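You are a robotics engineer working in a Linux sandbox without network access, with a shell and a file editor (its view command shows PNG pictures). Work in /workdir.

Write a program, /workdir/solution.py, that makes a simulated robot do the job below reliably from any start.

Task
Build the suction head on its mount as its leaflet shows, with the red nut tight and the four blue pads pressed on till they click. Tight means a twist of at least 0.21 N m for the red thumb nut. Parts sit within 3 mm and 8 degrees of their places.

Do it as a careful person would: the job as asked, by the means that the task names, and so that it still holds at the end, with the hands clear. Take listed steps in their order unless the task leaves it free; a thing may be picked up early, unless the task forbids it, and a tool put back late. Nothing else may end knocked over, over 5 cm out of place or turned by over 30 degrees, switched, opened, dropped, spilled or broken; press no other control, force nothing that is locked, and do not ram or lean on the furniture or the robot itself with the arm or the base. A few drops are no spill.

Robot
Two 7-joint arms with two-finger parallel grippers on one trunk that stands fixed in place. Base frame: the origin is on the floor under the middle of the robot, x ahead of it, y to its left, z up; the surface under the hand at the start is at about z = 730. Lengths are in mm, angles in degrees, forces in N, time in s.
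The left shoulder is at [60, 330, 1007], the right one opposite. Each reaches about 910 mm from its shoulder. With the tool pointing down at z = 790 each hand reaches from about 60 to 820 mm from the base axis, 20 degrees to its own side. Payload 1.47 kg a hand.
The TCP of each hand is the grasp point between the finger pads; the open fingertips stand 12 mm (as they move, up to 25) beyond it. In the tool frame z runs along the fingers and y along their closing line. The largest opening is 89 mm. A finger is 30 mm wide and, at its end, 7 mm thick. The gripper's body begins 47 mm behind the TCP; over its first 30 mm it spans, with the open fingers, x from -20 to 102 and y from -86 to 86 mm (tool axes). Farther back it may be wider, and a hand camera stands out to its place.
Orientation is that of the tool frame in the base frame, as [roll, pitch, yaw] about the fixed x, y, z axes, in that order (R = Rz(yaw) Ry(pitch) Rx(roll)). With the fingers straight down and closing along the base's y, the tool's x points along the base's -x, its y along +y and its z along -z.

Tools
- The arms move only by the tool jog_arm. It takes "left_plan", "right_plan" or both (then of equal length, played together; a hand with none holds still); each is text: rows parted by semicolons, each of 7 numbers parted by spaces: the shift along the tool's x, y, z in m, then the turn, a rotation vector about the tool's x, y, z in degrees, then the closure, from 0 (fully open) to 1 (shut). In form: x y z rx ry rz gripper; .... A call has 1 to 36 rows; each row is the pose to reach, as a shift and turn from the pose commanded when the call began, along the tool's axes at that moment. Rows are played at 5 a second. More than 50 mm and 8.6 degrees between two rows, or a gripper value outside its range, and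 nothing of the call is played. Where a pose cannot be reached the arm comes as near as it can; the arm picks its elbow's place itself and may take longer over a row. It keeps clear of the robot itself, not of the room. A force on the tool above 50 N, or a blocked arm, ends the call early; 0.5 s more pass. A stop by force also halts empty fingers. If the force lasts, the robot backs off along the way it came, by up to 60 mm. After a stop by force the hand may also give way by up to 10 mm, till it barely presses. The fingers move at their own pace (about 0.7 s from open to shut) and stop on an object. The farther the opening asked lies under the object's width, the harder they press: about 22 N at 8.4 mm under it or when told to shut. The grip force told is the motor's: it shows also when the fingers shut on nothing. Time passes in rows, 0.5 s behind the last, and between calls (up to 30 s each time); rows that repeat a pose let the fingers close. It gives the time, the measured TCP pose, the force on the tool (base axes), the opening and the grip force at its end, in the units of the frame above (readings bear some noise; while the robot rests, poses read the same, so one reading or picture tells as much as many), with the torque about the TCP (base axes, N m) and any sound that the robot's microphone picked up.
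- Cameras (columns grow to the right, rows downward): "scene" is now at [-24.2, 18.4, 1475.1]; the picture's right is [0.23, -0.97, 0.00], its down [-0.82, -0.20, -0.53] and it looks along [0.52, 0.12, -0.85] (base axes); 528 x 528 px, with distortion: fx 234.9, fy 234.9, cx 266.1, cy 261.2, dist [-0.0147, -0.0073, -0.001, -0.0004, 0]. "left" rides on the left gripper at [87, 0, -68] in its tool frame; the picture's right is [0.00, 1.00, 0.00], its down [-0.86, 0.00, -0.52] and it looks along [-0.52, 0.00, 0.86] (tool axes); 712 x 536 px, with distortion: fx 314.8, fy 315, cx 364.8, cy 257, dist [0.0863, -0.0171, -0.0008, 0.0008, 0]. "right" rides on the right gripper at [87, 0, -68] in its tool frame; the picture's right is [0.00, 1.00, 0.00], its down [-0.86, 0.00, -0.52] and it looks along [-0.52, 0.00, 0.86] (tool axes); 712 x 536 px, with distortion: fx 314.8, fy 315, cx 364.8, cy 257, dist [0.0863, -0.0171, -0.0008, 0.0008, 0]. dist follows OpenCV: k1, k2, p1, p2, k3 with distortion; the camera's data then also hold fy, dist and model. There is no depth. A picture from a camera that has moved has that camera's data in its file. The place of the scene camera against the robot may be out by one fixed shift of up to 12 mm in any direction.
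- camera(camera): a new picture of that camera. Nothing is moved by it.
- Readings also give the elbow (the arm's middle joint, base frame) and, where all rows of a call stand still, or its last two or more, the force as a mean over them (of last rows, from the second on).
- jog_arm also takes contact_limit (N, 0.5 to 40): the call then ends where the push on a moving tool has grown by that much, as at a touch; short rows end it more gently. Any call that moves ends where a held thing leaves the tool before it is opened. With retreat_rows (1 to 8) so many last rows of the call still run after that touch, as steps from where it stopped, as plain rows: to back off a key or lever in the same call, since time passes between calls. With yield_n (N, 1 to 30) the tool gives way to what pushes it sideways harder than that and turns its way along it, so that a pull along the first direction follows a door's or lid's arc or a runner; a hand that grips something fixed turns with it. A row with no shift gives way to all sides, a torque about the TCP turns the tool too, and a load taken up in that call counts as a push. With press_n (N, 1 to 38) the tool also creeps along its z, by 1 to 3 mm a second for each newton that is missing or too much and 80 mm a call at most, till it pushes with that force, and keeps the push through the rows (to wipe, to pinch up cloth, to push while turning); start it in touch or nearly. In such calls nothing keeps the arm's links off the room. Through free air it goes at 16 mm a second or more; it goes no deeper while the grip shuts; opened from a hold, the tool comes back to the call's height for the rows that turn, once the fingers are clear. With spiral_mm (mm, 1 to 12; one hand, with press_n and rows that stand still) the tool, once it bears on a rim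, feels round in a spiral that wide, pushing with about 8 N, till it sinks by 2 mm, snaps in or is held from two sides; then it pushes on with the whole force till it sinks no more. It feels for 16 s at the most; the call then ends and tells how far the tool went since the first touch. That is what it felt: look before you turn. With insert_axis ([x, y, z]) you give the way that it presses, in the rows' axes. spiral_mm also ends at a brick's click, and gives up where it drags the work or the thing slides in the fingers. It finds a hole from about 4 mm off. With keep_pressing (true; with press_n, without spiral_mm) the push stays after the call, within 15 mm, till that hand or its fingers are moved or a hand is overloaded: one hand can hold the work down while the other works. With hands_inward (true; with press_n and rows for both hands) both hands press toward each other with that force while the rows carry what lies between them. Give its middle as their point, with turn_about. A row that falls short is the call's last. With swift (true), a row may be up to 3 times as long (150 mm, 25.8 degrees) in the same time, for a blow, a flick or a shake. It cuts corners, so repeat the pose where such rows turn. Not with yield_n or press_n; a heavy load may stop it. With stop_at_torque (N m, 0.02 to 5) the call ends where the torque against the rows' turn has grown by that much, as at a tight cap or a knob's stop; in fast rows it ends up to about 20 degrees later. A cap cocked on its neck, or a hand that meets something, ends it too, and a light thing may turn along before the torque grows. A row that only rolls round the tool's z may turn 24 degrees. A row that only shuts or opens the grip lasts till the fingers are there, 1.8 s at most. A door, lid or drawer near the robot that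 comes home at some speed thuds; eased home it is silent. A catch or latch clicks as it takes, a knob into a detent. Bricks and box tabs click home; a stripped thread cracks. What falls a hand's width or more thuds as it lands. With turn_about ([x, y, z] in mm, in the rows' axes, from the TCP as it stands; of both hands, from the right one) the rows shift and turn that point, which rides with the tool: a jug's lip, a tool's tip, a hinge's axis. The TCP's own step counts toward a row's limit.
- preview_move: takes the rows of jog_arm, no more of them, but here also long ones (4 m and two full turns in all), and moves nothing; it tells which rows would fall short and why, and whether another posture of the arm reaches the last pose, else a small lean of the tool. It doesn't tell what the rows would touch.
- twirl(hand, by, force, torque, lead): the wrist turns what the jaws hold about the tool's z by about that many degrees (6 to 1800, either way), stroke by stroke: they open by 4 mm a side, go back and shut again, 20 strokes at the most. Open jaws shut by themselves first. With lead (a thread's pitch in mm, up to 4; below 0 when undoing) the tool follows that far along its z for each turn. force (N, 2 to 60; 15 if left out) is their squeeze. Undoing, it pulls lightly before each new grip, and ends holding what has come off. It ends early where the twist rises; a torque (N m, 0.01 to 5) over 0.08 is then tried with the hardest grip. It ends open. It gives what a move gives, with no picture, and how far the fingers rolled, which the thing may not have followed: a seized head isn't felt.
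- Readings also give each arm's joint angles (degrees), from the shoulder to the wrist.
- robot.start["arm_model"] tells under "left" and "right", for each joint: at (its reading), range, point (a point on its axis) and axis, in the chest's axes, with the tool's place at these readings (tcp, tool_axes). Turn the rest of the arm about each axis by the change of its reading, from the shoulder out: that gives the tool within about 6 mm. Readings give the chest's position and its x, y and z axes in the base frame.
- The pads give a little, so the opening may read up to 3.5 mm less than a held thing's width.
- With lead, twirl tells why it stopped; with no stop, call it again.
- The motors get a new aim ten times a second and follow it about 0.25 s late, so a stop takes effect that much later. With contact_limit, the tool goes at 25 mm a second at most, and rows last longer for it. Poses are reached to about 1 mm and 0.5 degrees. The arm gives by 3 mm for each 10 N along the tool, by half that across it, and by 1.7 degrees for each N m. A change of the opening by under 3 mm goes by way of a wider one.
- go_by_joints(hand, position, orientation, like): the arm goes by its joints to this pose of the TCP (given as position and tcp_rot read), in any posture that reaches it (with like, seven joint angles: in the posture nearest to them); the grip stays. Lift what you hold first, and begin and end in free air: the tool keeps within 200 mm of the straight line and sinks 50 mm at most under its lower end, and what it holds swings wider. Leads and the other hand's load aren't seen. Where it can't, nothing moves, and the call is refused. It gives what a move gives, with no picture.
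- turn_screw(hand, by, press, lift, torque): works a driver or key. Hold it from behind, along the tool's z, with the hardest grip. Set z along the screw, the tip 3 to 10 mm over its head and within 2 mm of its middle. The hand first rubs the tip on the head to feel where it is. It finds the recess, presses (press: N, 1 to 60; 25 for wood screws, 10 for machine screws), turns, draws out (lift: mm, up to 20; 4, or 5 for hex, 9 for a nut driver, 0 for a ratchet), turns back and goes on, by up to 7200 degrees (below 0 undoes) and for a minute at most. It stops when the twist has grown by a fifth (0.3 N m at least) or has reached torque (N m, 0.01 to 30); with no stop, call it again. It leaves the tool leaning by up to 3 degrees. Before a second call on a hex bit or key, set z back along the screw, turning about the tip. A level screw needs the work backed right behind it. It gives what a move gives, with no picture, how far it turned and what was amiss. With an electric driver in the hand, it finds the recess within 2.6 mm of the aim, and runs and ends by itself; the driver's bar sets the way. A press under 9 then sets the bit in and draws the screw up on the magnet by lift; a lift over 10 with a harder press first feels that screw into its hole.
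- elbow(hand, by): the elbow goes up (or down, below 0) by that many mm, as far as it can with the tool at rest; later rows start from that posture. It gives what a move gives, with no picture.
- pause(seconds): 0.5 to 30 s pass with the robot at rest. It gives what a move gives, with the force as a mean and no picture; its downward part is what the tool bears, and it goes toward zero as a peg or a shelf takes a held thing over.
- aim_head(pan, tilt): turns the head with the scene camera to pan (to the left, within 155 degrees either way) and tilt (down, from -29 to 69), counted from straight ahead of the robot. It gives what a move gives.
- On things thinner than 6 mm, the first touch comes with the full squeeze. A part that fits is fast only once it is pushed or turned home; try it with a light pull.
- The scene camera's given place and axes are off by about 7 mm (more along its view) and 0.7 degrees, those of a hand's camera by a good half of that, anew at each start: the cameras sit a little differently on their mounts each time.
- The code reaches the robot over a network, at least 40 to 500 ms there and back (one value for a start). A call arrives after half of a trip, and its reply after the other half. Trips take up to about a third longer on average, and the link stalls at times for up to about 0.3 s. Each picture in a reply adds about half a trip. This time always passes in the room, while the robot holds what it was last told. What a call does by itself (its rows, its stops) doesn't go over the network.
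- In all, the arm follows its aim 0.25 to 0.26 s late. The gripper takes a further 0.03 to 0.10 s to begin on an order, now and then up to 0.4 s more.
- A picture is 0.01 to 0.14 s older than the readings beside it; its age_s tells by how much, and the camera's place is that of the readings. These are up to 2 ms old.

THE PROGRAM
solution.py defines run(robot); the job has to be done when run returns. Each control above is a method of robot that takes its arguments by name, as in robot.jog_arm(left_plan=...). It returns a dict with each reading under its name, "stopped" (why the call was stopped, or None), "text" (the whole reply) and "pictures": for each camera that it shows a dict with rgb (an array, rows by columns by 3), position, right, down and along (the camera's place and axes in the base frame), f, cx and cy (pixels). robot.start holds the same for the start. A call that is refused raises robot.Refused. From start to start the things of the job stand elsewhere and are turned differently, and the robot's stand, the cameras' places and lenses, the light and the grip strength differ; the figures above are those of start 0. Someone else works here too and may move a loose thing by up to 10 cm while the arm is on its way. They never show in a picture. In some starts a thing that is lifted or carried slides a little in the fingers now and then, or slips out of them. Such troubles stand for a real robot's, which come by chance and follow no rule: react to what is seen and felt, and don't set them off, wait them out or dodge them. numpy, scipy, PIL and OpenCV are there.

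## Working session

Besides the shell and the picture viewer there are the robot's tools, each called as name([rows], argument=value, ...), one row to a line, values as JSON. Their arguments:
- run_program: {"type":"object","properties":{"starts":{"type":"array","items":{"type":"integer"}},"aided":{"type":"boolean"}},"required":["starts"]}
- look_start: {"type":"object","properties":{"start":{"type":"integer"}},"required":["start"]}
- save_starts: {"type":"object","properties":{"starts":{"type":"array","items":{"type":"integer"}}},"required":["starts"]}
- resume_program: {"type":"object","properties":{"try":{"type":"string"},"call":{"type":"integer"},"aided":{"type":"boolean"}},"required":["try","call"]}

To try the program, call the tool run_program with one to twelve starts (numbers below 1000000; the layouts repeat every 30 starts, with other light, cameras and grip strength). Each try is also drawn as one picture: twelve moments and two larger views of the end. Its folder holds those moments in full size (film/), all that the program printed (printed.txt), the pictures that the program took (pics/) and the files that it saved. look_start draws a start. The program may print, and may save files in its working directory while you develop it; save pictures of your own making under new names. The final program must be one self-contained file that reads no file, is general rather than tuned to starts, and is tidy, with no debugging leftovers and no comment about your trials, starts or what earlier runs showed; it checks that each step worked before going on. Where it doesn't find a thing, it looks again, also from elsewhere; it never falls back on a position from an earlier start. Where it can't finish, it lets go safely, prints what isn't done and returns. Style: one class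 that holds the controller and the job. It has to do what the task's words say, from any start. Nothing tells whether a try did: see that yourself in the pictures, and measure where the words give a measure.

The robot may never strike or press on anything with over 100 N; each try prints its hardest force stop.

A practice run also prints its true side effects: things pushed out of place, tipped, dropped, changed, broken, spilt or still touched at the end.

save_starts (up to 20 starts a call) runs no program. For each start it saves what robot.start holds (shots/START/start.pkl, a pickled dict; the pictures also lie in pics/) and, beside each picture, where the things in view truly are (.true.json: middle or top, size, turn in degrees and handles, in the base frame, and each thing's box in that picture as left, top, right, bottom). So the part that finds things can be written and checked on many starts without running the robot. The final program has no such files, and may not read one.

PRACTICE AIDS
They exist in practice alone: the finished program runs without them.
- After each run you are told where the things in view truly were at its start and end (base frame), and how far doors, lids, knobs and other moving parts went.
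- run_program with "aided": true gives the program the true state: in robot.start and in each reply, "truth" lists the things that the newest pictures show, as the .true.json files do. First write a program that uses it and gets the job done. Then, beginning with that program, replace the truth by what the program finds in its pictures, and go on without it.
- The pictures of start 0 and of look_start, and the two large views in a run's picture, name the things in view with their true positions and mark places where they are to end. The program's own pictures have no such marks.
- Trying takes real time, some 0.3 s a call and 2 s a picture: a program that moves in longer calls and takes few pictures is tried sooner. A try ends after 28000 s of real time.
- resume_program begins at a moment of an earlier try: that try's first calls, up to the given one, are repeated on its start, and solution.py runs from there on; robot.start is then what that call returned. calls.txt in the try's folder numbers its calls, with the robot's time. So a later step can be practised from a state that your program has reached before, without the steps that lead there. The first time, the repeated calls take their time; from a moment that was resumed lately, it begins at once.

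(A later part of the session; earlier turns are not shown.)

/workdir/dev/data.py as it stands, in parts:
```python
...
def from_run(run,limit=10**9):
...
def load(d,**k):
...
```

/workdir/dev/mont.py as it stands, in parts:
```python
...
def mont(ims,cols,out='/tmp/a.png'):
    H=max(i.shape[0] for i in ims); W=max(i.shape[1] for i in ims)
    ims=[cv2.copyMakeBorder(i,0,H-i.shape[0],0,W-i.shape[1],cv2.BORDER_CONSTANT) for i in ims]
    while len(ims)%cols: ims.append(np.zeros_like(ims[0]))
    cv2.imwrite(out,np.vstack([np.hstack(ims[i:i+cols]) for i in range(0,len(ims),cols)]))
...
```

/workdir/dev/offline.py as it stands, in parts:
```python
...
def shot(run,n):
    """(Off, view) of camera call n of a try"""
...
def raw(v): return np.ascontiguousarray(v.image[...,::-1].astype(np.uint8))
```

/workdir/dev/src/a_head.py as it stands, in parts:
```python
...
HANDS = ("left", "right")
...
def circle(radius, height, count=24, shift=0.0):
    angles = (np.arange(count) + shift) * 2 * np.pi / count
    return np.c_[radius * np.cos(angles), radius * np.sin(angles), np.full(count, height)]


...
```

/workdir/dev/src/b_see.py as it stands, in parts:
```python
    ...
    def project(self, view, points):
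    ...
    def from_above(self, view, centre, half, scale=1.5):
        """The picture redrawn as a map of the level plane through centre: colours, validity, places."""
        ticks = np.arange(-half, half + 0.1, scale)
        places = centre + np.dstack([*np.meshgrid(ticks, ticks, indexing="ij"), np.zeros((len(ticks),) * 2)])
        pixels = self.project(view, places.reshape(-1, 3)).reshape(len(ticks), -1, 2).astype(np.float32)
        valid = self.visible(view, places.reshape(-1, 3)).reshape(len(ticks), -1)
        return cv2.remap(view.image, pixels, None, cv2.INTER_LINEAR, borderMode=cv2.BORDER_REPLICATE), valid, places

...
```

run_program(starts=[66,73,76,82,83,89,69,71,86,88,95,72], aided=true)

```text
start 66: the program ran to its end; ended at 639 s after 306 calls; force stops 0; side effects: none; picture: runs/021_start66/film.png
truly, at the start (base frame, mm): black coupling middle [359.0, 13.0, 773.0], turned -151.0 degrees; orange seal middle [456.0, 201.0, 748.0], turned -91.0 degrees; orange seal middle [454.0, 111.0, 748.0], turned -91.0 degrees; white filter middle [676.0, 65.0, 745.0], turned 8.0 degrees; green filter sleeve middle [584.0, 160.0, 745.0], turned -52.0 degrees; silver cross middle [650.0, -260.0, 741.0], turned -2.0 degrees; red thumb nut middle [702.0, -22.0, 737.0], turned -162.0 degrees; blue suction pad middle [536.0, -234.0, 743.0], turned -88.0 degrees; blue suction pad middle [389.0, 123.0, 743.0], turned 5.0 degrees; blue suction pad middle [394.0, -245.0, 743.0], turned -63.0 degrees; blue suction pad middle [521.0, -30.0, 743.0], turned 21.0 degrees; seal board middle [455.0, 156.0, 741.0], turned -91.0 degrees; black thumb nut middle [510.0, 352.0, 737.0], turned 90.0 degrees; dock sign middle [435.0, 390.0,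 757.0], turned -90.0 degrees; black holder ring middle [588.0, 347.0, 740.0], turned 90.0 degrees; sign foot middle [435.0, 390.0, 739.0], turned -90.0 degrees
truly, at the end (base frame, mm): black coupling middle [595.0, -22.0, 785.0], turned -179.0 degrees; orange seal middle [595.0, -22.0, 799.0], turned -107.0 degrees; orange seal middle [595.0, -22.0, 764.0], turned -107.0 degrees; green filter sleeve middle [595.0, -22.0, 782.0], turned -67.0 degrees; silver cross middle [596.0, -21.0, 813.0], turned 0.0 degrees; red thumb nut middle [595.0, -22.0, 821.0], turned 105.0 degrees; blue suction pad middle [542.0, -21.0, 827.0], turned -73.0 degrees; blue suction pad middle [596.0, -75.0, 827.0], turned 20.0 degrees; blue suction pad middle [650.0, -21.0, 827.0], turned -48.0 degrees; blue suction pad middle [595.0, 33.0, 827.0], turned 140.0 degrees; blue limit sensor middle [450.0, -474.0, 743.0], turned -96.0 degrees; black grip middle [445.0, -547.0, 743.0], turned 90.0 degrees; dock sign middle [435.0, 390.0, 757.0], turned -90.0 degrees; yellow limit sensor middle [450.0, -400.0, 743.0], turned -84.0 degrees; sign foot middle [435.0, 390.0, 739.0], turned -90.0 degrees; black thumb nut middle [510.0, 427.0, 737.0], turned 90.0 degrees
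## t639 step11 The suction head is built.

start 73: the program ran to its end; ended at 647 s after 280 calls; force stops 0; side effects: none; picture: runs/021_start73/film.png
truly, at the start (base frame, mm): black coupling middle [680.0, 128.0, 773.0], turned 163.0 degrees; orange seal middle [514.0, 223.0, 748.0], turned -114.0 degrees; orange seal middle [477.0, 141.0, 748.0], turned -114.0 degrees; white filter middle [528.0, -21.0, 745.0], turned -101.0 degrees; green filter sleeve middle [678.0, 239.0, 745.0], turned -171.0 degrees; silver cross middle [575.0, -225.0, 741.0], turned 5.0 degrees; red thumb nut middle [604.0, 181.0, 737.0], turned 138.0 degrees; blue suction pad middle [633.0, -97.0, 743.0], turned 94.0 degrees; blue suction pad middle [726.0, -106.0, 743.0], turned -159.0 degrees; blue suction pad middle [688.0, -21.0, 743.0], turned 58.0 degrees; blue suction pad middle [493.0, 45.0, 743.0], turned 155.0 degrees; pad board middle [460.0, -107.0, 737.0], turned -90.0 degrees; yellow limit sensor middle [450.0, -350.0, 743.0], turned -84.0 degrees; dock sign middle [435.0, 440.0, 757.0], turned -90.0 degrees; seal board middle [495.0, 182.0, 741.0], turned -114.0 degrees; sign foot middle [435.0, 440.0, 739.0], turned -90.0 degrees
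truly, at the end (base frame, mm): black coupling middle [595.0, 28.0, 785.0], turned -180.0 degrees; orange seal middle [595.0, 28.0, 764.0], turned 171.0 degrees; green filter sleeve middle [595.0, 27.0, 782.0], turned 175.0 degrees; silver cross middle [595.0, 29.0, 813.0], turned 0.0 degrees; red thumb nut middle [595.0, 28.0, 821.0], turned 96.0 degrees; blue suction pad middle [595.0, -25.0, 827.0], turned 170.0 degrees; blue suction pad middle [649.0, 29.0, 827.0], turned -129.0 degrees; blue suction pad middle [541.0, 29.0, 827.0], turned 102.0 degrees; blue suction pad middle [595.0, 83.0, 827.0], turned 66.0 degrees; dock sign middle [435.0, 440.0, 757.0], turned -90.0 degrees; black grip middle [445.0, -497.0, 743.0], turned 90.0 degrees; blue limit sensor middle [450.0, -424.0, 743.0], turned -96.0 degrees; sign foot middle [435.0, 440.0, 739.0], turned -90.0 degrees; black thumb nut middle [510.0, 477.0, 737.0], turned 90.0 degrees; black thumb nut middle [510.0, 402.0, 737.0], turned 90.0 degrees; yellow limit sensor middle [450.0, -350.0, 743.0], turned -84.0 degrees
## t647 step11 The suction head is built.

start 76: the program ran to its end; ended at 1136 s after 501 calls; force stops 0; side effects: none; picture: runs/021_start76/film.png
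truly, at the start (base frame, mm): black coupling middle [589.0, 186.0, 773.0], turned 109.0 degrees; orange seal middle [500.0, 288.0, 748.0], turned -90.0 degrees; orange seal middle [500.0, 198.0, 748.0], turned -90.0 degrees; white filter middle [447.0, 119.0, 745.0], turned -18.0 degrees; green filter sleeve middle [421.0, 303.0, 745.0], turned 69.0 degrees; silver cross middle [663.0, -40.0, 741.0], turned 158.0 degrees; red thumb nut middle [713.0, 270.0, 737.0], turned 66.0 degrees; blue suction pad middle [435.0, -13.0, 743.0], turned 124.0 degrees; blue suction pad middle [662.0, -189.0, 743.0], turned 120.0 degrees; blue suction pad middle [514.0, -207.0, 743.0], turned -51.0 degrees; blue suction pad middle [517.0, 119.0, 743.0], turned 137.0 degrees; dock sign middle [485.0, 490.0, 757.0], turned -90.0 degrees; sign foot middle [485.0, 490.0, 739.0], turned -90.0 degrees; black thumb nut middle [560.0, 452.0, 737.0], turned 90.0 degrees; seal board middle [500.0, 243.0, 741.0], turned -90.0 degrees; black thumb nut middle [560.0, 527.0, 737.0], turned 90.0 degrees
truly, at the end (base frame, mm): black coupling middle [645.0, 78.0, 785.0], turned 90.0 degrees; green filter sleeve middle [645.0, 78.0, 782.0], turned 55.0 degrees; silver cross middle [645.0, 79.0, 813.0], turned -180.0 degrees; red thumb nut middle [645.0, 78.0, 821.0], turned -8.0 degrees; blue suction pad middle [591.0, 78.0, 827.0], turned 140.0 degrees; blue suction pad middle [662.0, -189.0, 743.0], turned 120.0 degrees; blue suction pad middle [514.0, -207.0, 743.0], turned -51.0 degrees; blue suction pad middle [645.0, 133.0, 827.0], turned -27.0 degrees; dock sign middle [485.0, 490.0, 757.0], turned -90.0 degrees; sign foot middle [485.0, 490.0, 739.0], turned -90.0 degrees; black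 grip middle [495.0, -447.0, 743.0], turned 90.0 degrees; slide rail middle [467.0, -614.0, 737.0], turned -91.0 degrees; blue limit sensor middle [500.0, -374.0, 743.0], turned -96.0 degrees; black thumb nut middle [560.0, 527.0, 737.0], turned 90.0 degrees; black thumb nut middle [560.0, 452.0, 737.0], turned 90.0 degrees; slide rail middle [523.0, -626.0, 737.0], turned -89.0 degrees
## t608 step9 Setback: the right camera could not be calibrated
## t655 step9 Setback: the right camera could not be calibrated
## t702 step9 Setback: the right camera could not be calibrated
## t749 step9 Setback: the right camera could not be calibrated
## t796 step9 Setback: the right camera could not be calibrated
## t843 step9 Setback: the right camera could not be calibrated
## t890 step9 Setback: the right camera could not be calibrated
## t937 step9 Setback: the right camera could not be calibrated
## t984 step9 Setback: the right camera could not be calibrated
## t1031 step9 Setback: the right camera could not be calibrated
## t1078 step9 Setback: the right camera could not be calibrated
## t1124 step9 Setback: the right camera could not be calibrated
## t1136 step9 Not done: pad, pad

start 82: the program ran to its end; ended at 655 s after 298 calls; force stops 0; side effects: none; picture: runs/021_start82/film.png
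truly, at the start (base frame, mm): black coupling middle [572.0, 70.0, 773.0], turned 68.0 degrees; orange seal middle [447.0, 255.0, 748.0], turned -84.0 degrees; orange seal middle [456.0, 166.0, 748.0], turned -84.0 degrees; white filter middle [291.0, 243.0, 745.0], turned 61.0 degrees; green filter sleeve middle [418.0, 59.0, 745.0], turned 62.0 degrees; silver cross middle [528.0, -236.0, 741.0], turned -87.0 degrees; red thumb nut middle [341.0, 51.0, 737.0], turned 5.0 degrees; blue suction pad middle [273.0, 102.0, 743.0], turned -104.0 degrees; blue suction pad middle [576.0, -10.0, 743.0], turned 96.0 degrees; blue suction pad middle [629.0, -92.0, 743.0], turned -72.0 degrees; blue suction pad middle [434.0, -85.0, 743.0], turned 148.0 degrees; seal board middle [451.0, 211.0, 741.0], turned -84.0 degrees; black holder ring middle [488.0, 397.0, 740.0], turned 90.0 degrees; black thumb nut middle [410.0, 402.0, 737.0], turned 90.0 degrees; black holder ring middle [570.0, 397.0, 740.0], turned 90.0 degrees; pad board middle [360.0, -107.0, 737.0], turned -90.0 degrees
truly, at the end (base frame, mm): black coupling middle [495.0, 28.0, 785.0], turned 90.0 degrees; orange seal middle [496.0, 28.0, 764.0], turned -100.0 degrees; green filter sleeve middle [495.0, 28.0, 782.0], turned -43.0 degrees; silver cross middle [496.0, 28.0, 813.0], turned -90.0 degrees; red thumb nut middle [495.0, 28.0, 821.0], turned -128.0 degrees; blue suction pad middle [550.0, 28.0, 827.0], turned -134.0 degrees; blue suction pad middle [496.0, 82.0, 827.0], turned 81.0 degrees; blue suction pad middle [496.0, -26.0, 827.0], turned -163.0 degrees; blue suction pad middle [442.0, 27.0, 827.0], turned -62.0 degrees; dock sign middle [335.0, 440.0, 757.0], turned -90.0 degrees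; black thumb nut middle [410.0, 477.0, 737.0], turned 90.0 degrees; black grip middle [345.0, -497.0, 743.0], turned 90.0 degrees; blue limit sensor middle [350.0, -424.0, 743.0], turned -96.0 degrees; black holder ring middle [488.0, 477.0, 740.0], turned 90.0 degrees; black thumb nut middle [410.0, 402.0, 737.0], turned 90.0 degrees; sign foot middle [335.0, 440.0, 739.0], turned -90.0 degrees
## t655 step11 The suction head is built.

start 83: the program ran to its end; ended at 313 s after 164 calls; force stops 0; side effects: none; picture: runs/021_start83/film.png
truly, at the start (base frame, mm): black coupling middle [630.0, 69.0, 773.0], turned -133.0 degrees; orange seal middle [443.0, 129.0, 748.0], turned -90.0 degrees; orange seal middle [444.0, 39.0, 748.0], turned -90.0 degrees; white filter middle [706.0, 217.0, 745.0], turned 165.0 degrees; green filter sleeve middle [564.0, 244.0, 745.0], turned 12.0 degrees; silver cross middle [578.0, -202.0, 741.0], turned -37.0 degrees; red thumb nut middle [338.0, 143.0, 737.0], turned 107.0 degrees; blue suction pad middle [337.0, -150.0, 743.0], turned -174.0 degrees; blue suction pad middle [452.0, -36.0, 743.0], turned -150.0 degrees; blue suction pad middle [532.0, 86.0, 743.0], turned 121.0 degrees; blue suction pad middle [607.0, -47.0, 743.0], turned -140.0 degrees; black thumb nut middle [460.0, 352.0, 737.0], turned 90.0 degrees; dock sign middle [385.0, 390.0, 757.0], turned -90.0 degrees; black holder ring middle [538.0, 347.0, 740.0], turned 90.0 degrees; sign foot middle [385.0, 390.0, 739.0], turned -90.0 degrees; black thumb nut middle [460.0, 427.0, 737.0], turned 90.0 degrees
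truly, at the end (base frame, mm): black coupling middle [545.0, -22.0, 785.0], turned -90.0 degrees; orange seal middle [443.0, 129.0, 748.0], turned -90.0 degrees; orange seal middle [545.0, -22.0, 764.0], turned -84.0 degrees; white filter middle [706.0, 217.0, 745.0], turned 165.0 degrees; green filter sleeve middle [564.0, 244.0, 745.0], turned 12.0 degrees; silver cross middle [578.0, -202.0, 741.0], turned -37.0 degrees; red thumb nut middle [338.0, 143.0, 737.0], turned 107.0 degrees; blue suction pad middle [337.0, -150.0, 743.0], turned -174.0 degrees; blue suction pad middle [452.0, -36.0, 743.0], turned -150.0 degrees; blue suction pad middle [532.0, 86.0, 743.0], turned 121.0 degrees; blue suction pad middle [607.0, -47.0, 743.0], turned -140.0 degrees; blue limit sensor middle [400.0, -474.0, 743.0], turned -96.0 degrees; black grip middle [395.0, -547.0, 743.0], turned 90.0 degrees; dock sign middle [385.0, 390.0, 757.0], turned -90.0 degrees; black thumb nut middle [460.0, 427.0, 737.0], turned 90.0 degrees; yellow limit sensor middle [400.0, -400.0, 743.0], turned -84.0 degrees
## t113 step2 Setback: the filter cannot be gripped where it is
## t122 step2 Setback: the filter cannot be gripped where it is
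## t139 step2 Setback: the filter cannot be gripped where it is
## t156 step2 Setback: the filter cannot be gripped where it is
## t173 step2 Setback: the filter cannot be gripped where it is
## t190 step2 Setback: the filter cannot be gripped where it is
## t207 step2 Setback: the filter cannot be gripped where it is
## t224 step2 Setback: the filter cannot be gripped where it is
## t241 step2 Setback: the filter cannot be gripped where it is
## t259 step2 Setback: the filter cannot be gripped where it is
## t278 step2 Setback: the filter cannot be gripped where it is
## t296 step2 Setback: the filter cannot be gripped where it is
## t313 step2 Not done: filter, sleeve, seal, cross, nut, pad, pad, pad, pad

start 89: the program ran to its end; ended at 985 s after 467 calls; force stops 0; side effects: none; picture: runs/021_start89/film.png
truly, at the start (base frame, mm): black coupling middle [597.0, 309.0, 773.0], turned 61.0 degrees; orange seal middle [382.0, 360.0, 748.0], turned -112.0 degrees; orange seal middle [349.0, 276.0, 748.0], turned -112.0 degrees; white filter middle [509.0, 365.0, 745.0], turned 81.0 degrees; green filter sleeve middle [486.0, 295.0, 745.0], turned 94.0 degrees; silver cross middle [528.0, -67.0, 741.0], turned 8.0 degrees; red thumb nut middle [341.0, 107.0, 737.0], turned -26.0 degrees; blue suction pad middle [641.0, 160.0, 743.0], turned 7.0 degrees; blue suction pad middle [454.0, 160.0, 743.0], turned 135.0 degrees; blue suction pad middle [338.0, 20.0, 743.0], turned -140.0 degrees; blue suction pad middle [572.0, 198.0, 743.0], turned -73.0 degrees; pad board middle [410.0, -7.0, 737.0], turned -90.0 degrees; dock sign middle [385.0, 540.0, 757.0], turned -90.0 degrees; sign foot middle [385.0, 540.0, 739.0], turned -90.0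 degrees; black thumb nut middle [460.0, 502.0, 737.0], turned 90.0 degrees; black thumb nut middle [460.0, 577.0, 737.0], turned 90.0 degrees
truly, at the end (base frame, mm): black coupling middle [545.0, 128.0, 785.0], turned 92.0 degrees; orange seal middle [545.0, 128.0, 764.0], turned 160.0 degrees; green filter sleeve middle [544.0, 129.0, 782.0], turned 81.0 degrees; silver cross middle [545.0, 128.0, 813.0], turned 2.0 degrees; red thumb nut middle [545.0, 128.0, 821.0], turned -65.0 degrees; blue suction pad middle [641.0, 160.0, 743.0], turned 7.0 degrees; blue suction pad middle [454.0, 160.0, 743.0], turned 135.0 degrees; blue suction pad middle [338.0, 20.0, 743.0], turned -140.0 degrees; blue suction pad middle [550.0, 269.0, 743.0], turned -111.0 degrees; dock sign middle [385.0, 540.0, 757.0], turned -90.0 degrees; black thumb nut middle [460.0, 502.0, 737.0], turned 90.0 degrees; sign foot middle [385.0, 540.0, 739.0], turned -90.0 degrees; slide rail middle [367.0, -564.0, 737.0], turned -91.0 degrees; black grip middle [395.0, -397.0, 743.0], turned 90.0 degrees; slide rail middle [423.0, -576.0, 737.0], turned -89.0 degrees; black thumb nut middle [460.0, 577.0, 737.0], turned 90.0 degrees
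## t499 step7 Setback: the right camera could not be calibrated
## t542 step7 Setback: the right camera could not be calibrated
## t586 step7 Setback: the right camera could not be calibrated
## t628 step7 Setback: the right camera could not be calibrated
## t671 step7 Setback: the right camera could not be calibrated
## t714 step7 Setback: the right camera could not be calibrated
## t757 step7 Setback: the right camera could not be calibrated
## t801 step7 Setback: the right camera could not be calibrated
## t843 step7 Setback: the right camera could not be calibrated
## t886 step7 Setback: the right camera could not be calibrated
## t930 step7 Setback: the right camera could not be calibrated
## t973 step7 Setback: the right camera could not be calibrated
## t985 step7 Not done: pad, pad, pad, pad

start 69: the program ran to its end; ended at 620 s after 301 calls; force stops 0; side effects: none; picture: runs/021_start69/film.png
truly, at the start (base frame, mm): black coupling middle [559.0, 137.0, 773.0], turned -81.0 degrees; orange seal middle [479.0, 242.0, 748.0], turned -94.0 degrees; orange seal middle [472.0, 152.0, 748.0], turned -94.0 degrees; white filter middle [588.0, 258.0, 745.0], turned -142.0 degrees; green filter sleeve middle [470.0, 57.0, 745.0], turned 20.0 degrees; silver cross middle [610.0, -161.0, 741.0], turned -103.0 degrees; red thumb nut middle [357.0, 196.0, 737.0], turned -143.0 degrees; blue suction pad middle [377.0, 118.0, 743.0], turned 110.0 degrees; blue suction pad middle [394.0, -55.0, 743.0], turned 45.0 degrees; blue suction pad middle [498.0, -20.0, 743.0], turned -103.0 degrees; blue suction pad middle [454.0, -167.0, 751.0], turned 31.0 degrees; pad board middle [439.0, -103.0, 737.0], turned -88.0 degrees; yellow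 limit sensor middle [450.0, -350.0, 743.0], turned -84.0 degrees; seal board middle [475.0, 197.0, 741.0], turned -94.0 degrees; dock sign middle [435.0, 440.0, 757.0], turned -90.0 degrees; black thumb nut middle [510.0, 402.0, 737.0], turned 90.0 degrees
truly, at the end (base frame, mm): black coupling middle [595.0, 28.0, 785.0], turned -91.0 degrees; orange seal middle [594.0, 28.0, 799.0], turned -111.0 degrees; orange seal middle [595.0, 29.0, 764.0], turned -111.0 degrees; green filter sleeve middle [594.0, 29.0, 782.0], turned 49.0 degrees; silver cross middle [594.0, 29.0, 813.0], turned -91.0 degrees; red thumb nut middle [595.0, 28.0, 821.0], turned 135.0 degrees; blue suction pad middle [593.0, -25.0, 827.0], turned 79.0 degrees; blue suction pad middle [540.0, 30.0, 827.0], turned 13.0 degrees; blue suction pad middle [595.0, 83.0, 827.0], turned 1.0 degrees; blue suction pad middle [648.0, 28.0, 827.0], turned 60.0 degrees; dock sign middle [435.0, 440.0, 757.0], turned -90.0 degrees; black grip middle [445.0, -497.0, 743.0], turned 90.0 degrees; blue limit sensor middle [450.0, -424.0, 743.0], turned -96.0 degrees; sign foot middle [435.0, 440.0, 739.0], turned -90.0 degrees; black thumb nut middle [510.0, 477.0, 737.0], turned 90.0 degrees; black thumb nut middle [510.0, 402.0, 737.0], turned 90.0 degrees
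## t620 step11 The suction head is built.

start 71: the program ran to its end; ended at 704 s after 349 calls; force stops 0; side effects: none; picture: runs/021_start71/film.png
truly, at the start (base frame, mm): black coupling middle [440.0, 161.0, 773.0], turned 137.0 degrees; orange seal middle [285.0, 216.0, 748.0], turned -91.0 degrees; orange seal middle [283.0, 127.0, 748.0], turned -91.0 degrees; white filter middle [433.0, 44.0, 745.0], turned 2.0 degrees; green filter sleeve middle [591.0, 63.0, 745.0], turned -37.0 degrees; silver cross middle [522.0, -192.0, 741.0], turned -1.0 degrees; red thumb nut middle [361.0, 134.0, 737.0], turned -96.0 degrees; blue suction pad middle [516.0, 135.0, 743.0], turned 138.0 degrees; blue suction pad middle [370.0, 27.0, 751.0], turned 9.0 degrees; blue suction pad middle [554.0, -70.0, 743.0], turned -108.0 degrees; blue suction pad middle [288.0, -152.0, 743.0], turned -101.0 degrees; pad board middle [357.0, -74.0, 737.0], turned -95.0 degrees; black holder ring middle [488.0, 397.0, 740.0], turned 90.0 degrees; black thumb nut middle [410.0, 402.0, 737.0], turned 90.0 degrees; dock sign middle [335.0, 440.0, 757.0], turned -90.0 degrees; black holder ring middle [570.0, 397.0, 740.0], turned 90.0 degrees
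truly, at the end (base frame, mm): black coupling middle [495.0, 28.0, 785.0], turned -179.0 degrees; orange seal middle [495.0, 28.0, 799.0], turned -136.0 degrees; orange seal middle [495.0, 28.0, 764.0], turned -51.0 degrees; green filter sleeve middle [495.0, 28.0, 782.0], turned -66.0 degrees; silver cross middle [495.0, 28.0, 813.0], turned 0.0 degrees; red thumb nut middle [495.0, 28.0, 821.0], turned -172.0 degrees; blue suction pad middle [495.0, 82.0, 827.0], turned 35.0 degrees; blue suction pad middle [495.0, -26.0, 827.0], turned 84.0 degrees; blue suction pad middle [441.0, 28.0, 827.0], turned -94.0 degrees; blue suction pad middle [549.0, 28.0, 827.0], turned -86.0 degrees; dock sign middle [335.0, 440.0, 757.0], turned -90.0 degrees; black thumb nut middle [410.0, 477.0, 737.0], turned 90.0 degrees; black grip middle [345.0, -497.0, 743.0], turned 90.0 degrees; blue limit sensor middle [350.0, -424.0, 743.0], turned -96.0 degrees; black holder ring middle [488.0, 477.0, 740.0], turned 90.0 degrees; black thumb nut middle [410.0, 402.0, 737.0], turned 90.0 degrees
## t256 step5 Setback: the fingers did not close on the cross
## t704 step11 The suction head is built.

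start 86: the program ran to its end; ended at 662 s after 287 calls; force stops 0; side effects: none; picture: runs/021_start86/film.png
truly, at the start (base frame, mm): black coupling middle [609.0, 39.0, 773.0], turned 61.0 degrees; orange seal middle [395.0, 201.0, 748.0], turned -89.0 degrees; orange seal middle [396.0, 111.0, 748.0], turned -89.0 degrees; white filter middle [322.0, 26.0, 745.0], turned -119.0 degrees; green filter sleeve middle [417.0, -21.0, 745.0], turned 149.0 degrees; silver cross middle [591.0, -226.0, 741.0], turned -171.0 degrees; red thumb nut middle [579.0, 171.0, 737.0], turned -79.0 degrees; blue suction pad middle [296.0, -89.0, 743.0], turned -60.0 degrees; blue suction pad middle [376.0, -210.0, 751.0], turned -98.0 degrees; blue suction pad middle [588.0, -101.0, 743.0], turned 74.0 degrees; blue suction pad middle [328.0, -274.0, 743.0], turned -158.0 degrees; pad board middle [397.0, -191.0, 737.0], turned -96.0 degrees; seal board middle [396.0, 156.0, 741.0], turned -89.0 degrees; yellow limit sensor middle [400.0, -400.0, 743.0], turned -84.0 degrees; black thumb nut middle [460.0, 352.0, 737.0], turned 90.0 degrees; dock sign middle [385.0, 390.0, 757.0], turned -90.0 degrees
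truly, at the end (base frame, mm): black coupling middle [545.0, -22.0, 785.0], turned 90.0 degrees; orange seal middle [545.0, -22.0, 799.0], turned -30.0 degrees; green filter sleeve middle [546.0, -23.0, 782.0], turned 179.0 degrees; silver cross middle [545.0, -22.0, 813.0], turned 180.0 degrees; red thumb nut middle [545.0, -22.0, 821.0], turned -149.0 degrees; blue suction pad middle [544.0, -76.0, 827.0], turned -44.0 degrees; blue suction pad middle [491.0, -22.0, 827.0], turned -83.0 degrees; blue suction pad middle [545.0, 32.0, 827.0], turned 180.0 degrees; blue suction pad middle [599.0, -22.0, 827.0], turned -142.0 degrees; blue limit sensor middle [400.0, -474.0, 743.0], turned -96.0 degrees; black grip middle [395.0, -547.0, 743.0], turned 90.0 degrees; dock sign middle [385.0, 390.0, 757.0], turned -90.0 degrees; yellow limit sensor middle [400.0, -400.0, 743.0], turned -84.0 degrees; black thumb nut middle [460.0, 427.0, 737.0], turned 90.0 degrees; white scale bar middle [480.0, -442.0, 737.0], turned -88.0 degrees; sign foot middle [385.0, 390.0, 739.0], turned -90.0 degrees
## t662 step11 The suction head is built.

start 88: the program ran to its end; ended at 713 s after 271 calls; force stops 0; side effects: none; picture: runs/021_start88/film.png
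truly, at the start (base frame, mm): black coupling middle [268.0, -43.0, 773.0], turned -20.0 degrees; orange seal middle [326.0, 158.0, 748.0], turned -96.0 degrees; orange seal middle [317.0, 68.0, 748.0], turned -96.0 degrees; white filter middle [552.0, -157.0, 745.0], turned 48.0 degrees; green filter sleeve middle [545.0, 43.0, 745.0], turned -18.0 degrees; silver cross middle [520.0, -300.0, 741.0], turned -112.0 degrees; red thumb nut middle [411.0, -49.0, 737.0], turned 170.0 degrees; blue suction pad middle [307.0, -272.0, 743.0], turned 133.0 degrees; blue suction pad middle [289.0, -206.0, 743.0], turned -143.0 degrees; blue suction pad middle [383.0, -273.0, 751.0], turned -104.0 degrees; blue suction pad middle [279.0, -145.0, 743.0], turned -50.0 degrees; slide table middle [540.0, -497.0, 748.0], turned -93.0 degrees; white scale bar middle [430.0, -492.0, 737.0], turned -88.0 degrees; yellow limit sensor middle [350.0, -450.0, 743.0], turned -84.0 degrees; pad board middle [378.0, -200.0, 737.0], turned -95.0 degrees; blue limit sensor middle [350.0, -524.0, 743.0], turned -96.0 degrees
truly, at the end (base frame, mm): black coupling middle [495.0, -72.0, 785.0], turned -1.0 degrees; orange seal middle [496.0, -72.0, 799.0], turned -171.0 degrees; orange seal middle [495.0, -72.0, 764.0], turned -81.0 degrees; green filter sleeve middle [495.0, -71.0, 782.0], turned -34.0 degrees; silver cross middle [495.0, -72.0, 813.0], turned -91.0 degrees; red thumb nut middle [495.0, -72.0, 821.0], turned -11.0 degrees; blue suction pad middle [549.0, -72.0, 827.0], turned 177.0 degrees; blue suction pad middle [495.0, -126.0, 827.0], turned -130.0 degrees; blue suction pad middle [441.0, -71.0, 827.0], turned -89.0 degrees; blue suction pad middle [496.0, -18.0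, 827.0], turned -49.0 degrees; blue limit sensor middle [350.0, -524.0, 743.0], turned -96.0 degrees; yellow limit sensor middle [350.0, -450.0, 743.0], turned -84.0 degrees; white scale bar middle [430.0, -492.0, 737.0], turned -88.0 degrees; dock beam middle [360.0, 602.0, 747.0], turned -90.0 degrees; black grip middle [345.0, -597.0, 743.0], turned 90.0 degrees; black thumb nut middle [410.0, 377.0, 737.0], turned 90.0 degrees
## t713 step11 The suction head is built.

start 95: the program ran to its end; ended at 874 s after 386 calls; force stops 0; side effects: none; picture: runs/021_start95/film.png
truly, at the start (base frame, mm): black coupling middle [719.0, 39.0, 773.0], turned 91.0 degrees; orange seal middle [450.0, 302.0, 748.0], turned -76.0 degrees; orange seal middle [472.0, 215.0, 748.0], turned -76.0 degrees; white filter middle [609.0, 297.0, 745.0], turned -15.0 degrees; green filter sleeve middle [760.0, 155.0, 745.0], turned -92.0 degrees; silver cross middle [694.0, -90.0, 741.0], turned -1.0 degrees; red thumb nut middle [567.0, -89.0, 737.0], turned -80.0 degrees; blue suction pad middle [667.0, 226.0, 743.0], turned 96.0 degrees; blue suction pad middle [659.0, -194.0, 743.0], turned 47.0 degrees; blue suction pad middle [610.0, 188.0, 743.0], turned -28.0 degrees; blue suction pad middle [443.0, -123.0, 743.0], turned -79.0 degrees; seal board middle [461.0, 259.0, 741.0], turned -76.0 degrees; pad board middle [510.0, -57.0, 737.0], turned -90.0 degrees; yellow limit sensor middle [500.0, -300.0, 743.0], turned -84.0 degrees; dock sign middle [485.0, 490.0, 757.0], turned -90.0 degrees; black thumb nut middle [560.0, 452.0, 737.0], turned 90.0 degrees
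truly, at the end (base frame, mm): black coupling middle [645.0, 78.0, 785.0], turned 90.0 degrees; orange seal middle [646.0, 78.0, 799.0], turned -16.0 degrees; orange seal middle [645.0, 79.0, 764.0], turned -32.0 degrees; green filter sleeve middle [645.0, 78.0, 782.0], turned -122.0 degrees; silver cross middle [645.0, 79.0, 813.0], turned -1.0 degrees; red thumb nut middle [645.0, 78.0, 821.0], turned -167.0 degrees; blue suction pad middle [646.0, 133.0, 827.0], turned 21.0 degrees; blue suction pad middle [699.0, 78.0, 827.0], turned 47.0 degrees; blue suction pad middle [591.0, 79.0, 827.0], turned -41.0 degrees; blue suction pad middle [645.0, 25.0, 827.0], turned -96.0 degrees; dock sign middle [485.0, 490.0, 757.0], turned -90.0 degrees; sign foot middle [485.0, 490.0, 739.0], turned -90.0 degrees; black grip middle [495.0, -447.0, 743.0], turned 90.0 degrees; slide rail middle [467.0, -614.0, 737.0], turned -91.0 degrees; blue limit sensor middle [500.0, -374.0, 743.0], turned -96.0 degrees; black thumb nut middle [560.0, 527.0, 737.0], turned 90.0 degrees
## t728 step9 Setback: the fingers did not close on the pad
## t874 step11 The suction head is built.

start 72: the program ran to its end; ended at 649 s after 305 calls; force stops 0; side effects: none; picture: runs/021_start72/film.png
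truly, at the start (base frame, mm): black coupling middle [554.0, 140.0, 773.0], turned 92.0 degrees; orange seal middle [383.0, 204.0, 748.0], turned -87.0 degrees; orange seal middle [387.0, 114.0, 748.0], turned -87.0 degrees; white filter middle [468.0, 168.0, 745.0], turned 58.0 degrees; green filter sleeve middle [364.0, 25.0, 745.0], turned -80.0 degrees; silver cross middle [574.0, -297.0, 741.0], turned 83.0 degrees; red thumb nut middle [543.0, 9.0, 737.0], turned 44.0 degrees; blue suction pad middle [302.0, -281.0, 743.0], turned 93.0 degrees; blue suction pad middle [510.0, -158.0, 743.0], turned -111.0 degrees; blue suction pad middle [587.0, -139.0, 743.0], turned -25.0 degrees; blue suction pad middle [441.0, -175.0, 743.0], turned -94.0 degrees; seal board middle [385.0, 159.0, 741.0], turned -87.0 degrees; black holder ring middle [488.0, 347.0, 740.0], turned 90.0 degrees; black holder ring middle [570.0, 347.0, 740.0], turned 90.0 degrees; black thumb nut middle [410.0, 352.0, 737.0], turned 90.0 degrees; black holder ring middle [488.0, 427.0, 740.0], turned 90.0 degrees
truly, at the end (base frame, mm): black coupling middle [495.0, -22.0, 785.0], turned -179.0 degrees; orange seal middle [495.0, -22.0, 764.0], turned -41.0 degrees; green filter sleeve middle [495.0, -22.0, 782.0], turned -64.0 degrees; silver cross middle [496.0, -21.0, 813.0], turned 91.0 degrees; red thumb nut middle [495.0, -22.0, 821.0], turned 18.0 degrees; blue suction pad middle [550.0, -21.0, 827.0], turned 140.0 degrees; blue suction pad middle [495.0, 33.0, 827.0], turned -16.0 degrees; blue suction pad middle [496.0, -75.0, 827.0], turned -113.0 degrees; blue suction pad middle [442.0, -22.0, 827.0], turned -79.0 degrees; blue limit sensor middle [350.0, -474.0, 743.0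], turned -96.0 degrees; black grip middle [345.0, -547.0, 743.0], turned 90.0 degrees; white scale bar middle [430.0, -442.0, 737.0], turned -88.0 degrees; black thumb nut middle [410.0, 427.0, 737.0], turned 90.0 degrees; dock sign middle [335.0, 390.0, 757.0], turned -90.0 degrees; yellow limit sensor middle [350.0, -400.0, 743.0], turned -84.0 degrees; black holder ring middle [488.0, 427.0, 740.0], turned 90.0 degrees
## t648 step11 The suction head is built.
```

```bash
cd /workdir; for s in 76 89; do grep '^CALIB' runs/021_start$s/log.txt | cut -c1-200 | uniq | head -4; done; grep -v '^[0-9]' runs/021_start83/log.txt | grep -v '^   seen\|^CALIB' | cut -c1-200 | head -42; grep -h '^CALIB' runs/021_*/log.txt | awk '{print $2,$NF}' | uniq -c | tr '\n' ';'
```

```text
CALIB left [-1.96  1.21 -1.09] [-0.24  0.23 -0.63] [0.21] mount [644.8   77.75 729.93] yaw 90.0 lean 0.0 s0.98
CALIB right [0. 0. 0.] [0. 0. 0.] [0.] mount [644.8   77.75 729.93] yaw 90.0 lean 0.0 s0.98
CALIB left [ 5.58 -2.94 -5.69] [-0.08 -0.14 -0.53] [-0.19] mount [544.78 128.34 729.91] yaw 90.1 lean 0.0 s0.98
CALIB right [0. 0. 0.] [0. 0. 0.] [0.] mount [544.78 128.34 729.91] yaw 90.1 lean 0.0 s0.98
SURVEY mount [549.52 -25.14 730.01] yaw 89.6 lean 0.0 s0.98 (array([725.58, -26.81, 730.01]), np.float64(4.0), (np.int64(-280), np.int64(320))) 289
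    coupling [636.4   63.63 730.  ] yaw 0.0 lean 0.0 s0.96 [([630.0, 69.0, 773.0], -133.0, 0)]
    cross [ 580.45 -199.48  730.01] yaw 53.0 lean 0.0 s1.00 [([578.0, -202.0, 741.0], -37.0, 0)]
    filter [713.23 213.47 730.  ] yaw -0.0 lean 0.0 s0.80 [([706.0, 217.0, 745.0], 165.0, 0)]
    nut [339.61 146.57 730.  ] yaw -0.0 lean 0.0 s1.00 [([338.0, 143.0, 737.0], 107.0, 0)]
    pad [ 340.84 -153.17  730.  ] yaw -0.0 lean 0.0 s1.00 [([337.0, -150.0, 743.0], -174.0, 0)]
    pad [534.12  89.51 730.  ] yaw 0.0 lean 0.0 s1.00 [([532.0, 86.0, 743.0], 121.0, 0)]
    pad [456.62 -39.39 730.  ] yaw 0.0 lean 0.0 s0.97 [([452.0, -36.0, 743.0], -150.0, 0)]
    pad [610.94 -50.97 730.  ] yaw -0.0 lean 0.0 s0.95 [([607.0, -47.0, 743.0], -140.0, 0)]
    seal [449.  126.8 745.8] yaw -0.0 lean 0.0 s1.00 [([443.0, 129.0, 748.0], -90.0, 0)]
    seal [445.19  42.27 745.8 ] yaw 0.0 lean 0.0 s0.99 [([444.0, 39.0, 748.0], -90.0, 0)]
    sleeve [570.21 240.35 730.  ] yaw -0.0 lean 0.0 s0.87 [([564.0, 244.0, 745.0], 12.0, 0)]
STEP 0 coupling t 12.1
CONFIRM True coupling [630.45  68.61 729.91] yaw 0.4 lean 0.0 s0.89 -> coupling [630.36  68.6  730.  ] yaw 0.4 lean 0.0 s0.89 [([630.0, 69.0, 773.0], -133.0, 0)] 11
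HOLD coupling [ 0.74 -0.03 85.96] -> [ 0.9  -0.24 87.28] tilt 0.1 score 0.95 mid [546.01 -21.36 811.99] [([546.0, -21.0, 847.0], -90.0, 0)]
INSERT coupling True calls 6 rel [ 0.24  0.45 -1.11] clicked False
INSPECT -0.8 coupling [545.49 -21.48 741.16] yaw 90.0 lean 0.0 s0.95 want [545.05 -21.7  742.  ] [([545.0, -22.0, 785.0], -90.0, 0)]
STEP 1 seal t 84.0
CONFIRM True seal [443.86  39.1  746.01] yaw 0.0 lean 0.0 s0.92 -> seal [443.49  39.18 745.8 ] yaw 0.0 lean 0.0 s0.92 [([444.0, 39.0, 748.0], -90.0, 0)] 10
HOLD seal [-0.63  0.   20.16] -> [ 0.14  0.09 19.52] tilt -0.6 score 0.90 mid [544.54 -21.9  872.95] [([545.0, -22.0, 873.0], -89.0, 1)]
INSERT seal True calls 3 rel [ 0.59 -0.56  3.15] clicked False
INSPECT -0.4 seal [545.01 -21.54 761.43] yaw 90.0 lean 0.0 s0.86 want [545.05 -21.7  761.8 ] [([545.0, -22.0, 764.0], -84.0, 0)]
STEP 2 filter t 113.3
## t113 step2 Setback: the filter cannot be gripped where it is
SURVEY mount [545.05 -21.7  729.97] yaw 90.0 lean 0.0 s0.97 (array([725.58, -26.81, 730.01]), np.float64(4.0), (np.int64(-280), np.int64(320))) 323
    cross [ 580.51 -199.58  730.09] yaw 53.0 lean 0.0 s1.00 [([578.0, -202.0, 741.0], -37.0, 0)]
    filter [706.83 217.24 730.  ] yaw -0.0 lean 0.0 s0.79 [([706.0, 217.0, 745.0], 165.0, 0)]
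    nut [339.77 147.81 730.  ] yaw -0.0 lean 0.0 s1.00 [([338.0, 143.0, 737.0], 107.0, 0)]
    pad [ 340.03 -147.85  730.  ] yaw -0.0 lean 0.0 s1.00 [([337.0, -150.0, 743.0], -174.0, 0)]
    pad [533.91  88.71 730.  ] yaw 0.0 lean 0.0 s1.00 [([532.0, 86.0, 743.0], 121.0, 0)]
    pad [452.46 -35.89 730.  ] yaw 0.0 lean 0.0 s0.97 [([452.0, -36.0, 743.0], -150.0, 0)]
    pad [606.66 -46.57 730.  ] yaw -0.0 lean 0.0 s0.97 [([607.0, -47.0, 743.0], -140.0, 0)]
    seal [443.76 128.42 745.8 ] yaw 0.0 lean 0.0 s1.00 [([443.0, 129.0, 748.0], -90.0, 0)]
    sleeve [564.03 243.43 730.  ] yaw 0.0 lean 0.0 s0.89 [([564.0, 244.0, 745.0], 12.0, 0)]
STEP 2 filter t 122.5
## t122 step2 Setback: the filter cannot be gripped where it is
SURVEY mount [545.05 -21.7  729.97] yaw 90.0 lean 0.0 s0.97 (array([725.58, -26.81, 730.01]), np.float64(4.0), (np.int64(-280), np.int64(320))) 323
    cross [ 580.21 -199.49  730.1 ] yaw 52.9 lean 0.0 s1.00 [([578.0, -202.0, 741.0], -37.0, 0)]
    filter [706.77 217.34 730.  ] yaw -0.0 lean 0.0 s0.79 [([706.0, 217.0, 745.0], 165.0, 0)]
    nut [339.58 146.76 729.99] yaw -0.0 lean 0.0 s1.00 [([338.0, 143.0, 737.0], 107.0, 0)]
    pad [ 337.13 -150.52  730.  ] yaw -0.0 lean 0.0 s1.00 [([337.0, -150.0, 743.0], -174.0, 0)]
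    pad [534.08  89.53 730.  ] yaw 0.0 lean 0.0 s0.99 [([532.0, 86.0, 743.0], 121.0, 0)]
      3 right s0.94;      4 left s0.94;      7 right s0.94;      6 left s0.99;      4 right s0.85;      4 left s0.85;      3 left s0.96;      4 right s0.92;      7 left s0.92;      1 right s0.99;      6 left s0.97;      6 right s0.97;      1 left s0.97;      6 left s0.98;      2 right s0.85;      2 left s0.85;      3 right s0.85;      1 left s0.85;     11 left s0.98;     12 right s0.98;      3 left s0.98;      3 right s0.92;      1 left s0.92;      3 right s0.92;      2 left s0.92;      2 right s0.92;      9 left s0.97;      2 right s0.85;      2 left s0.85;      4 right s0.85;      3 left s0.98;      9 right s0.96;      2 left s0.96;      9 left s0.98;     12 right s0.98;      6 left s0.98;      1 right s0.85;      7 left s0.85;
```

```bash
cd /workdir; cat > /tmp/a.py <<'E'
exec(open('/workdir/dev/data.py').read().split("if __name__")[0])
ims=[]
for n in (2,5,8,3,6,9):
    o,v=shot('021_start83',n)
    ims.append(raw(v)[::-1,::-1])
o,v=shot('021_start83',12); lf=o.leaflet; print(lf)
for i,n in enumerate((2,5,8,3,6,9)):
    _,v=shot('021_start83',n); im=raw(v).copy()
    pts=lf.foot+np.arange(lf.ends[0],lf.ends[1],10)[:,None]*lf.along
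    for q in o.project(v,pts): cv2.circle(im,tuple(q.astype(int).tolist()),2,(0,0,255),-1)
    ims[i]=im[::-1,::-1]
mont([ims[1],ims[4],ims[2],ims[5]],2,'/tmp/m.png')
E
python3 /tmp/a.py; grep -h -m1 '^SURVEY' runs/021_*/log.txt runs/017_*/log.txt | sed 's/np.float64//g; s/np.int64//g'
```

```text
namespace(away=array([1.  , 0.07, 0.  ]), along=array([-0.07,  1.  ,  0.  ]), foot=array([725.58, -26.81, 730.01]), ends=(np.int64(-280), np.int64(320)))
SURVEY mount [594.03 -25.2  730.01] yaw 89.8 lean 0.0 s0.94 (array([762.05, -26.31, 730.01]), (2.0), ((-330), (165))) 317
SURVEY mount [599.75  29.88 730.01] yaw 90.2 lean 0.0 s0.96 (array([781.85,  31.76, 730.01]), (-6.000000000000001), ((-245), (450))) 280
SURVEY mount [494.91  29.28 730.  ] yaw 90.1 lean 0.0 s0.98 (array([674.96,  27.88, 730.  ]), (4.0), ((-280), (190))) 210
SURVEY mount [492.27 -26.4  730.01] yaw 89.7 lean 0.0 s0.95 (array([640.3 , -28.21, 730.01]), (2.0), ((-180), (280))) 250
SURVEY mount [595.43  31.49 730.01] yaw 90.0 lean 0.0 s0.98 (array([777.43,  31.49, 730.01]), (0.0), ((-300), (160))) 313
SURVEY mount [646.35  76.91 729.99] yaw 89.4 lean 0.0 s1.00 (array([808.44,  79.56, 729.99]), (-4.0), ((-275), (450))) 284
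SURVEY mount [491.05  29.3  730.01] yaw 89.8 lean 0.0 s0.95 (array([689.05,  29.3 , 730.01]), (0.0), ((-220), (205))) 422
SURVEY mount [549.52 -25.14 730.01] yaw 89.6 lean 0.0 s0.98 (array([725.58, -26.81, 730.01]), (4.0), ((-280), (320))) 289
SURVEY mount [541.73 -18.86 730.01] yaw 89.9 lean 0.0 s0.97 (array([711.81, -16.76, 730.01]), (-4.0), ((-285), (200))) 257
SURVEY mount [501.67 -74.51 729.98] yaw 90.0 lean 0.0 s0.97 (array([675.67, -74.51, 729.98]), (0.0), ((-180), (290))) 249
SURVEY mount [542.32 133.89 729.99] yaw 89.5 lean 0.0 s0.99 (array([744.32, 133.96, 729.99]), (2.0), ((-215), (275))) 257
SURVEY mount [648.08  80.76 730.01] yaw 89.9 lean 0.0 s0.98 (array([816.08,  80.76, 730.01]), (0.0), ((-450), (450))) 292
SURVEY mount [497.83 -19.78 729.98] yaw 90.3 lean 0.0 s0.91 (array([643.83, -19.78, 729.98]), (0.0), ((-195), (275))) 307
SURVEY mount [592.98 127.19 730.01] yaw 90.6 lean 0.0 s0.93 (array([789.  , 127.61, 730.01]), (-6.000000000000001), ((-225), (450))) 314
SURVEY mount [552.16 -66.37 729.99] yaw 90.1 lean 0.0 s0.99 (array([738.16, -66.37, 729.99]), (0.0), ((-280), (205))) 274
SURVEY mount [647.93  75.25 730.02] yaw 90.1 lean 0.0 s0.95 (array([815.94,  74.14, 730.02]), (2.0), ((-450), (450))) 281
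```

View /tmp/m.png

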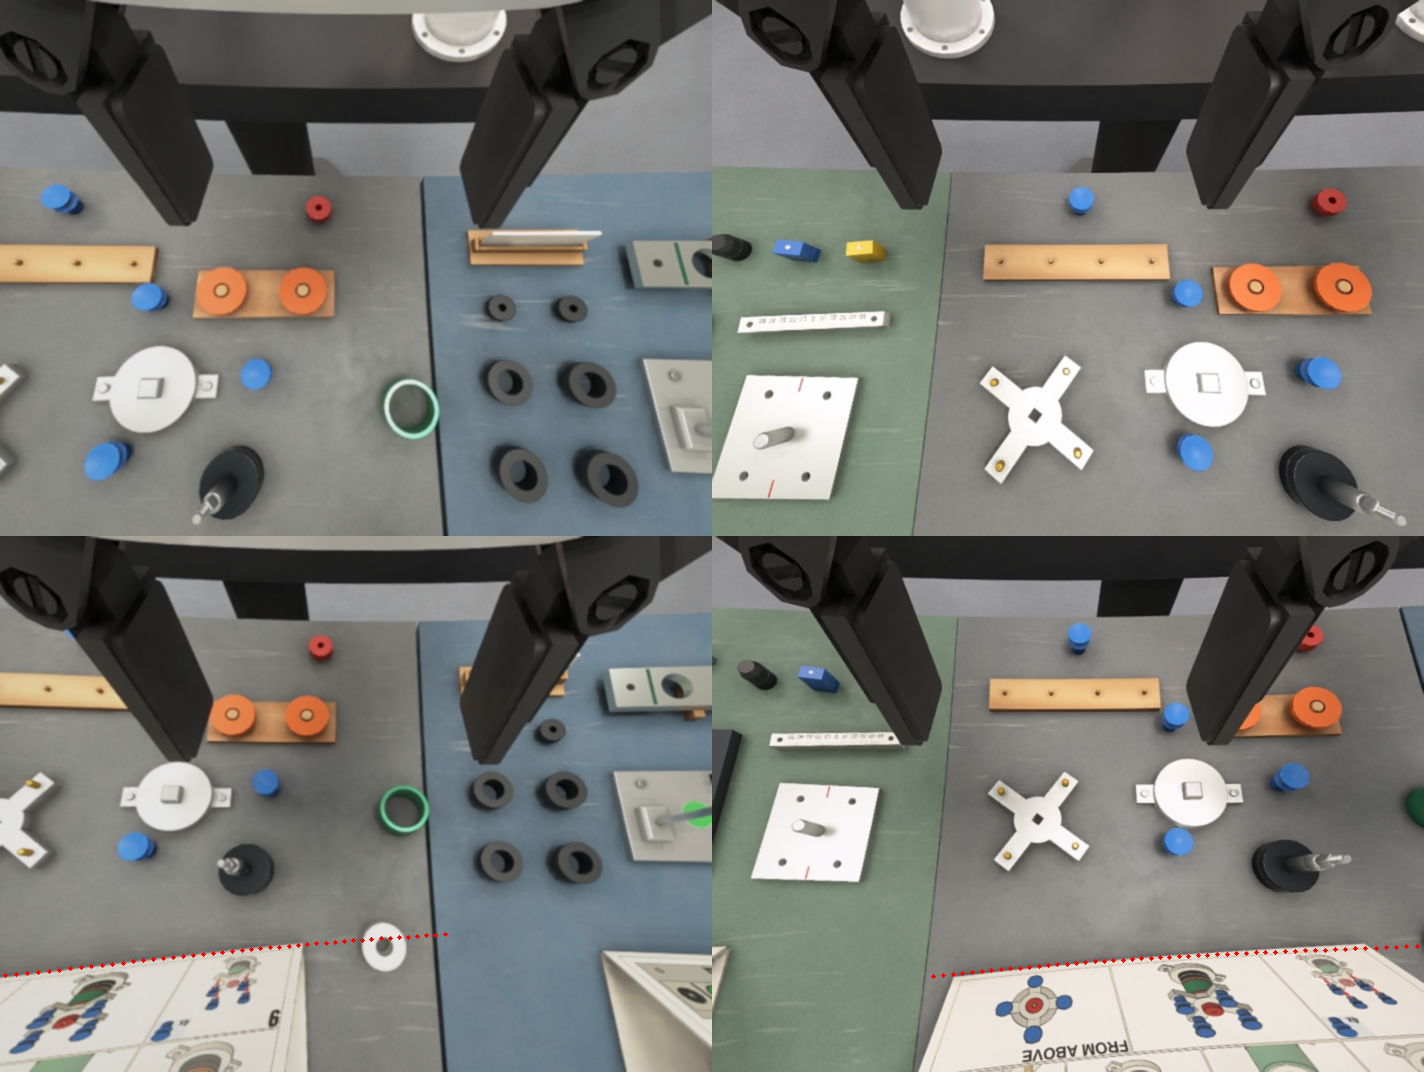

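```bash
cd /workdir; cat > /tmp/a.py <<'E'
exec(open('/workdir/dev/data.py').read().split("if __name__")[0])
ims=[]
for r in sorted(glob.glob('/workdir/runs/021_*'))+sorted(glob.glob('/workdir/runs/017_*')):
    r=os.path.basename(r); D=from_run(r,9); o,_=load(D[0]); V=[load(d)[1] for d in D]
    for h in HANDS: o.cameras[h]=Record(**dict(vars(o.cameras[h]),error=np.zeros(7)))
    c=o.mount.place+[150,0,0]; out=None
    for v in V[-2:]:
        col,valid,pl=o.from_above(v,c,520,1.5); side=(pl[...,1]>0)==(v.hand=='left')
        if out is None: out=col*valid[...,None]
        else: m=valid&(side|(out.sum(2)==0)); out[m]=col[m]
    im=np.ascontiguousarray(out[347-80:347+80][::-1,::-1,::-1].astype(np.uint8))
    for y in range(-500,501,100): cv2.line(im,(int(347-y/1.5),150),(int(347-y/1.5),160),(0,0,255),2)
    cv2.putText(im,r[9:],(5,155),0,.6,(0,255,255),2); ims.append(im)
mont(ims,2,'/tmp/m.png')
E
python3 /tmp/a.py
```

```text
(no output)
```

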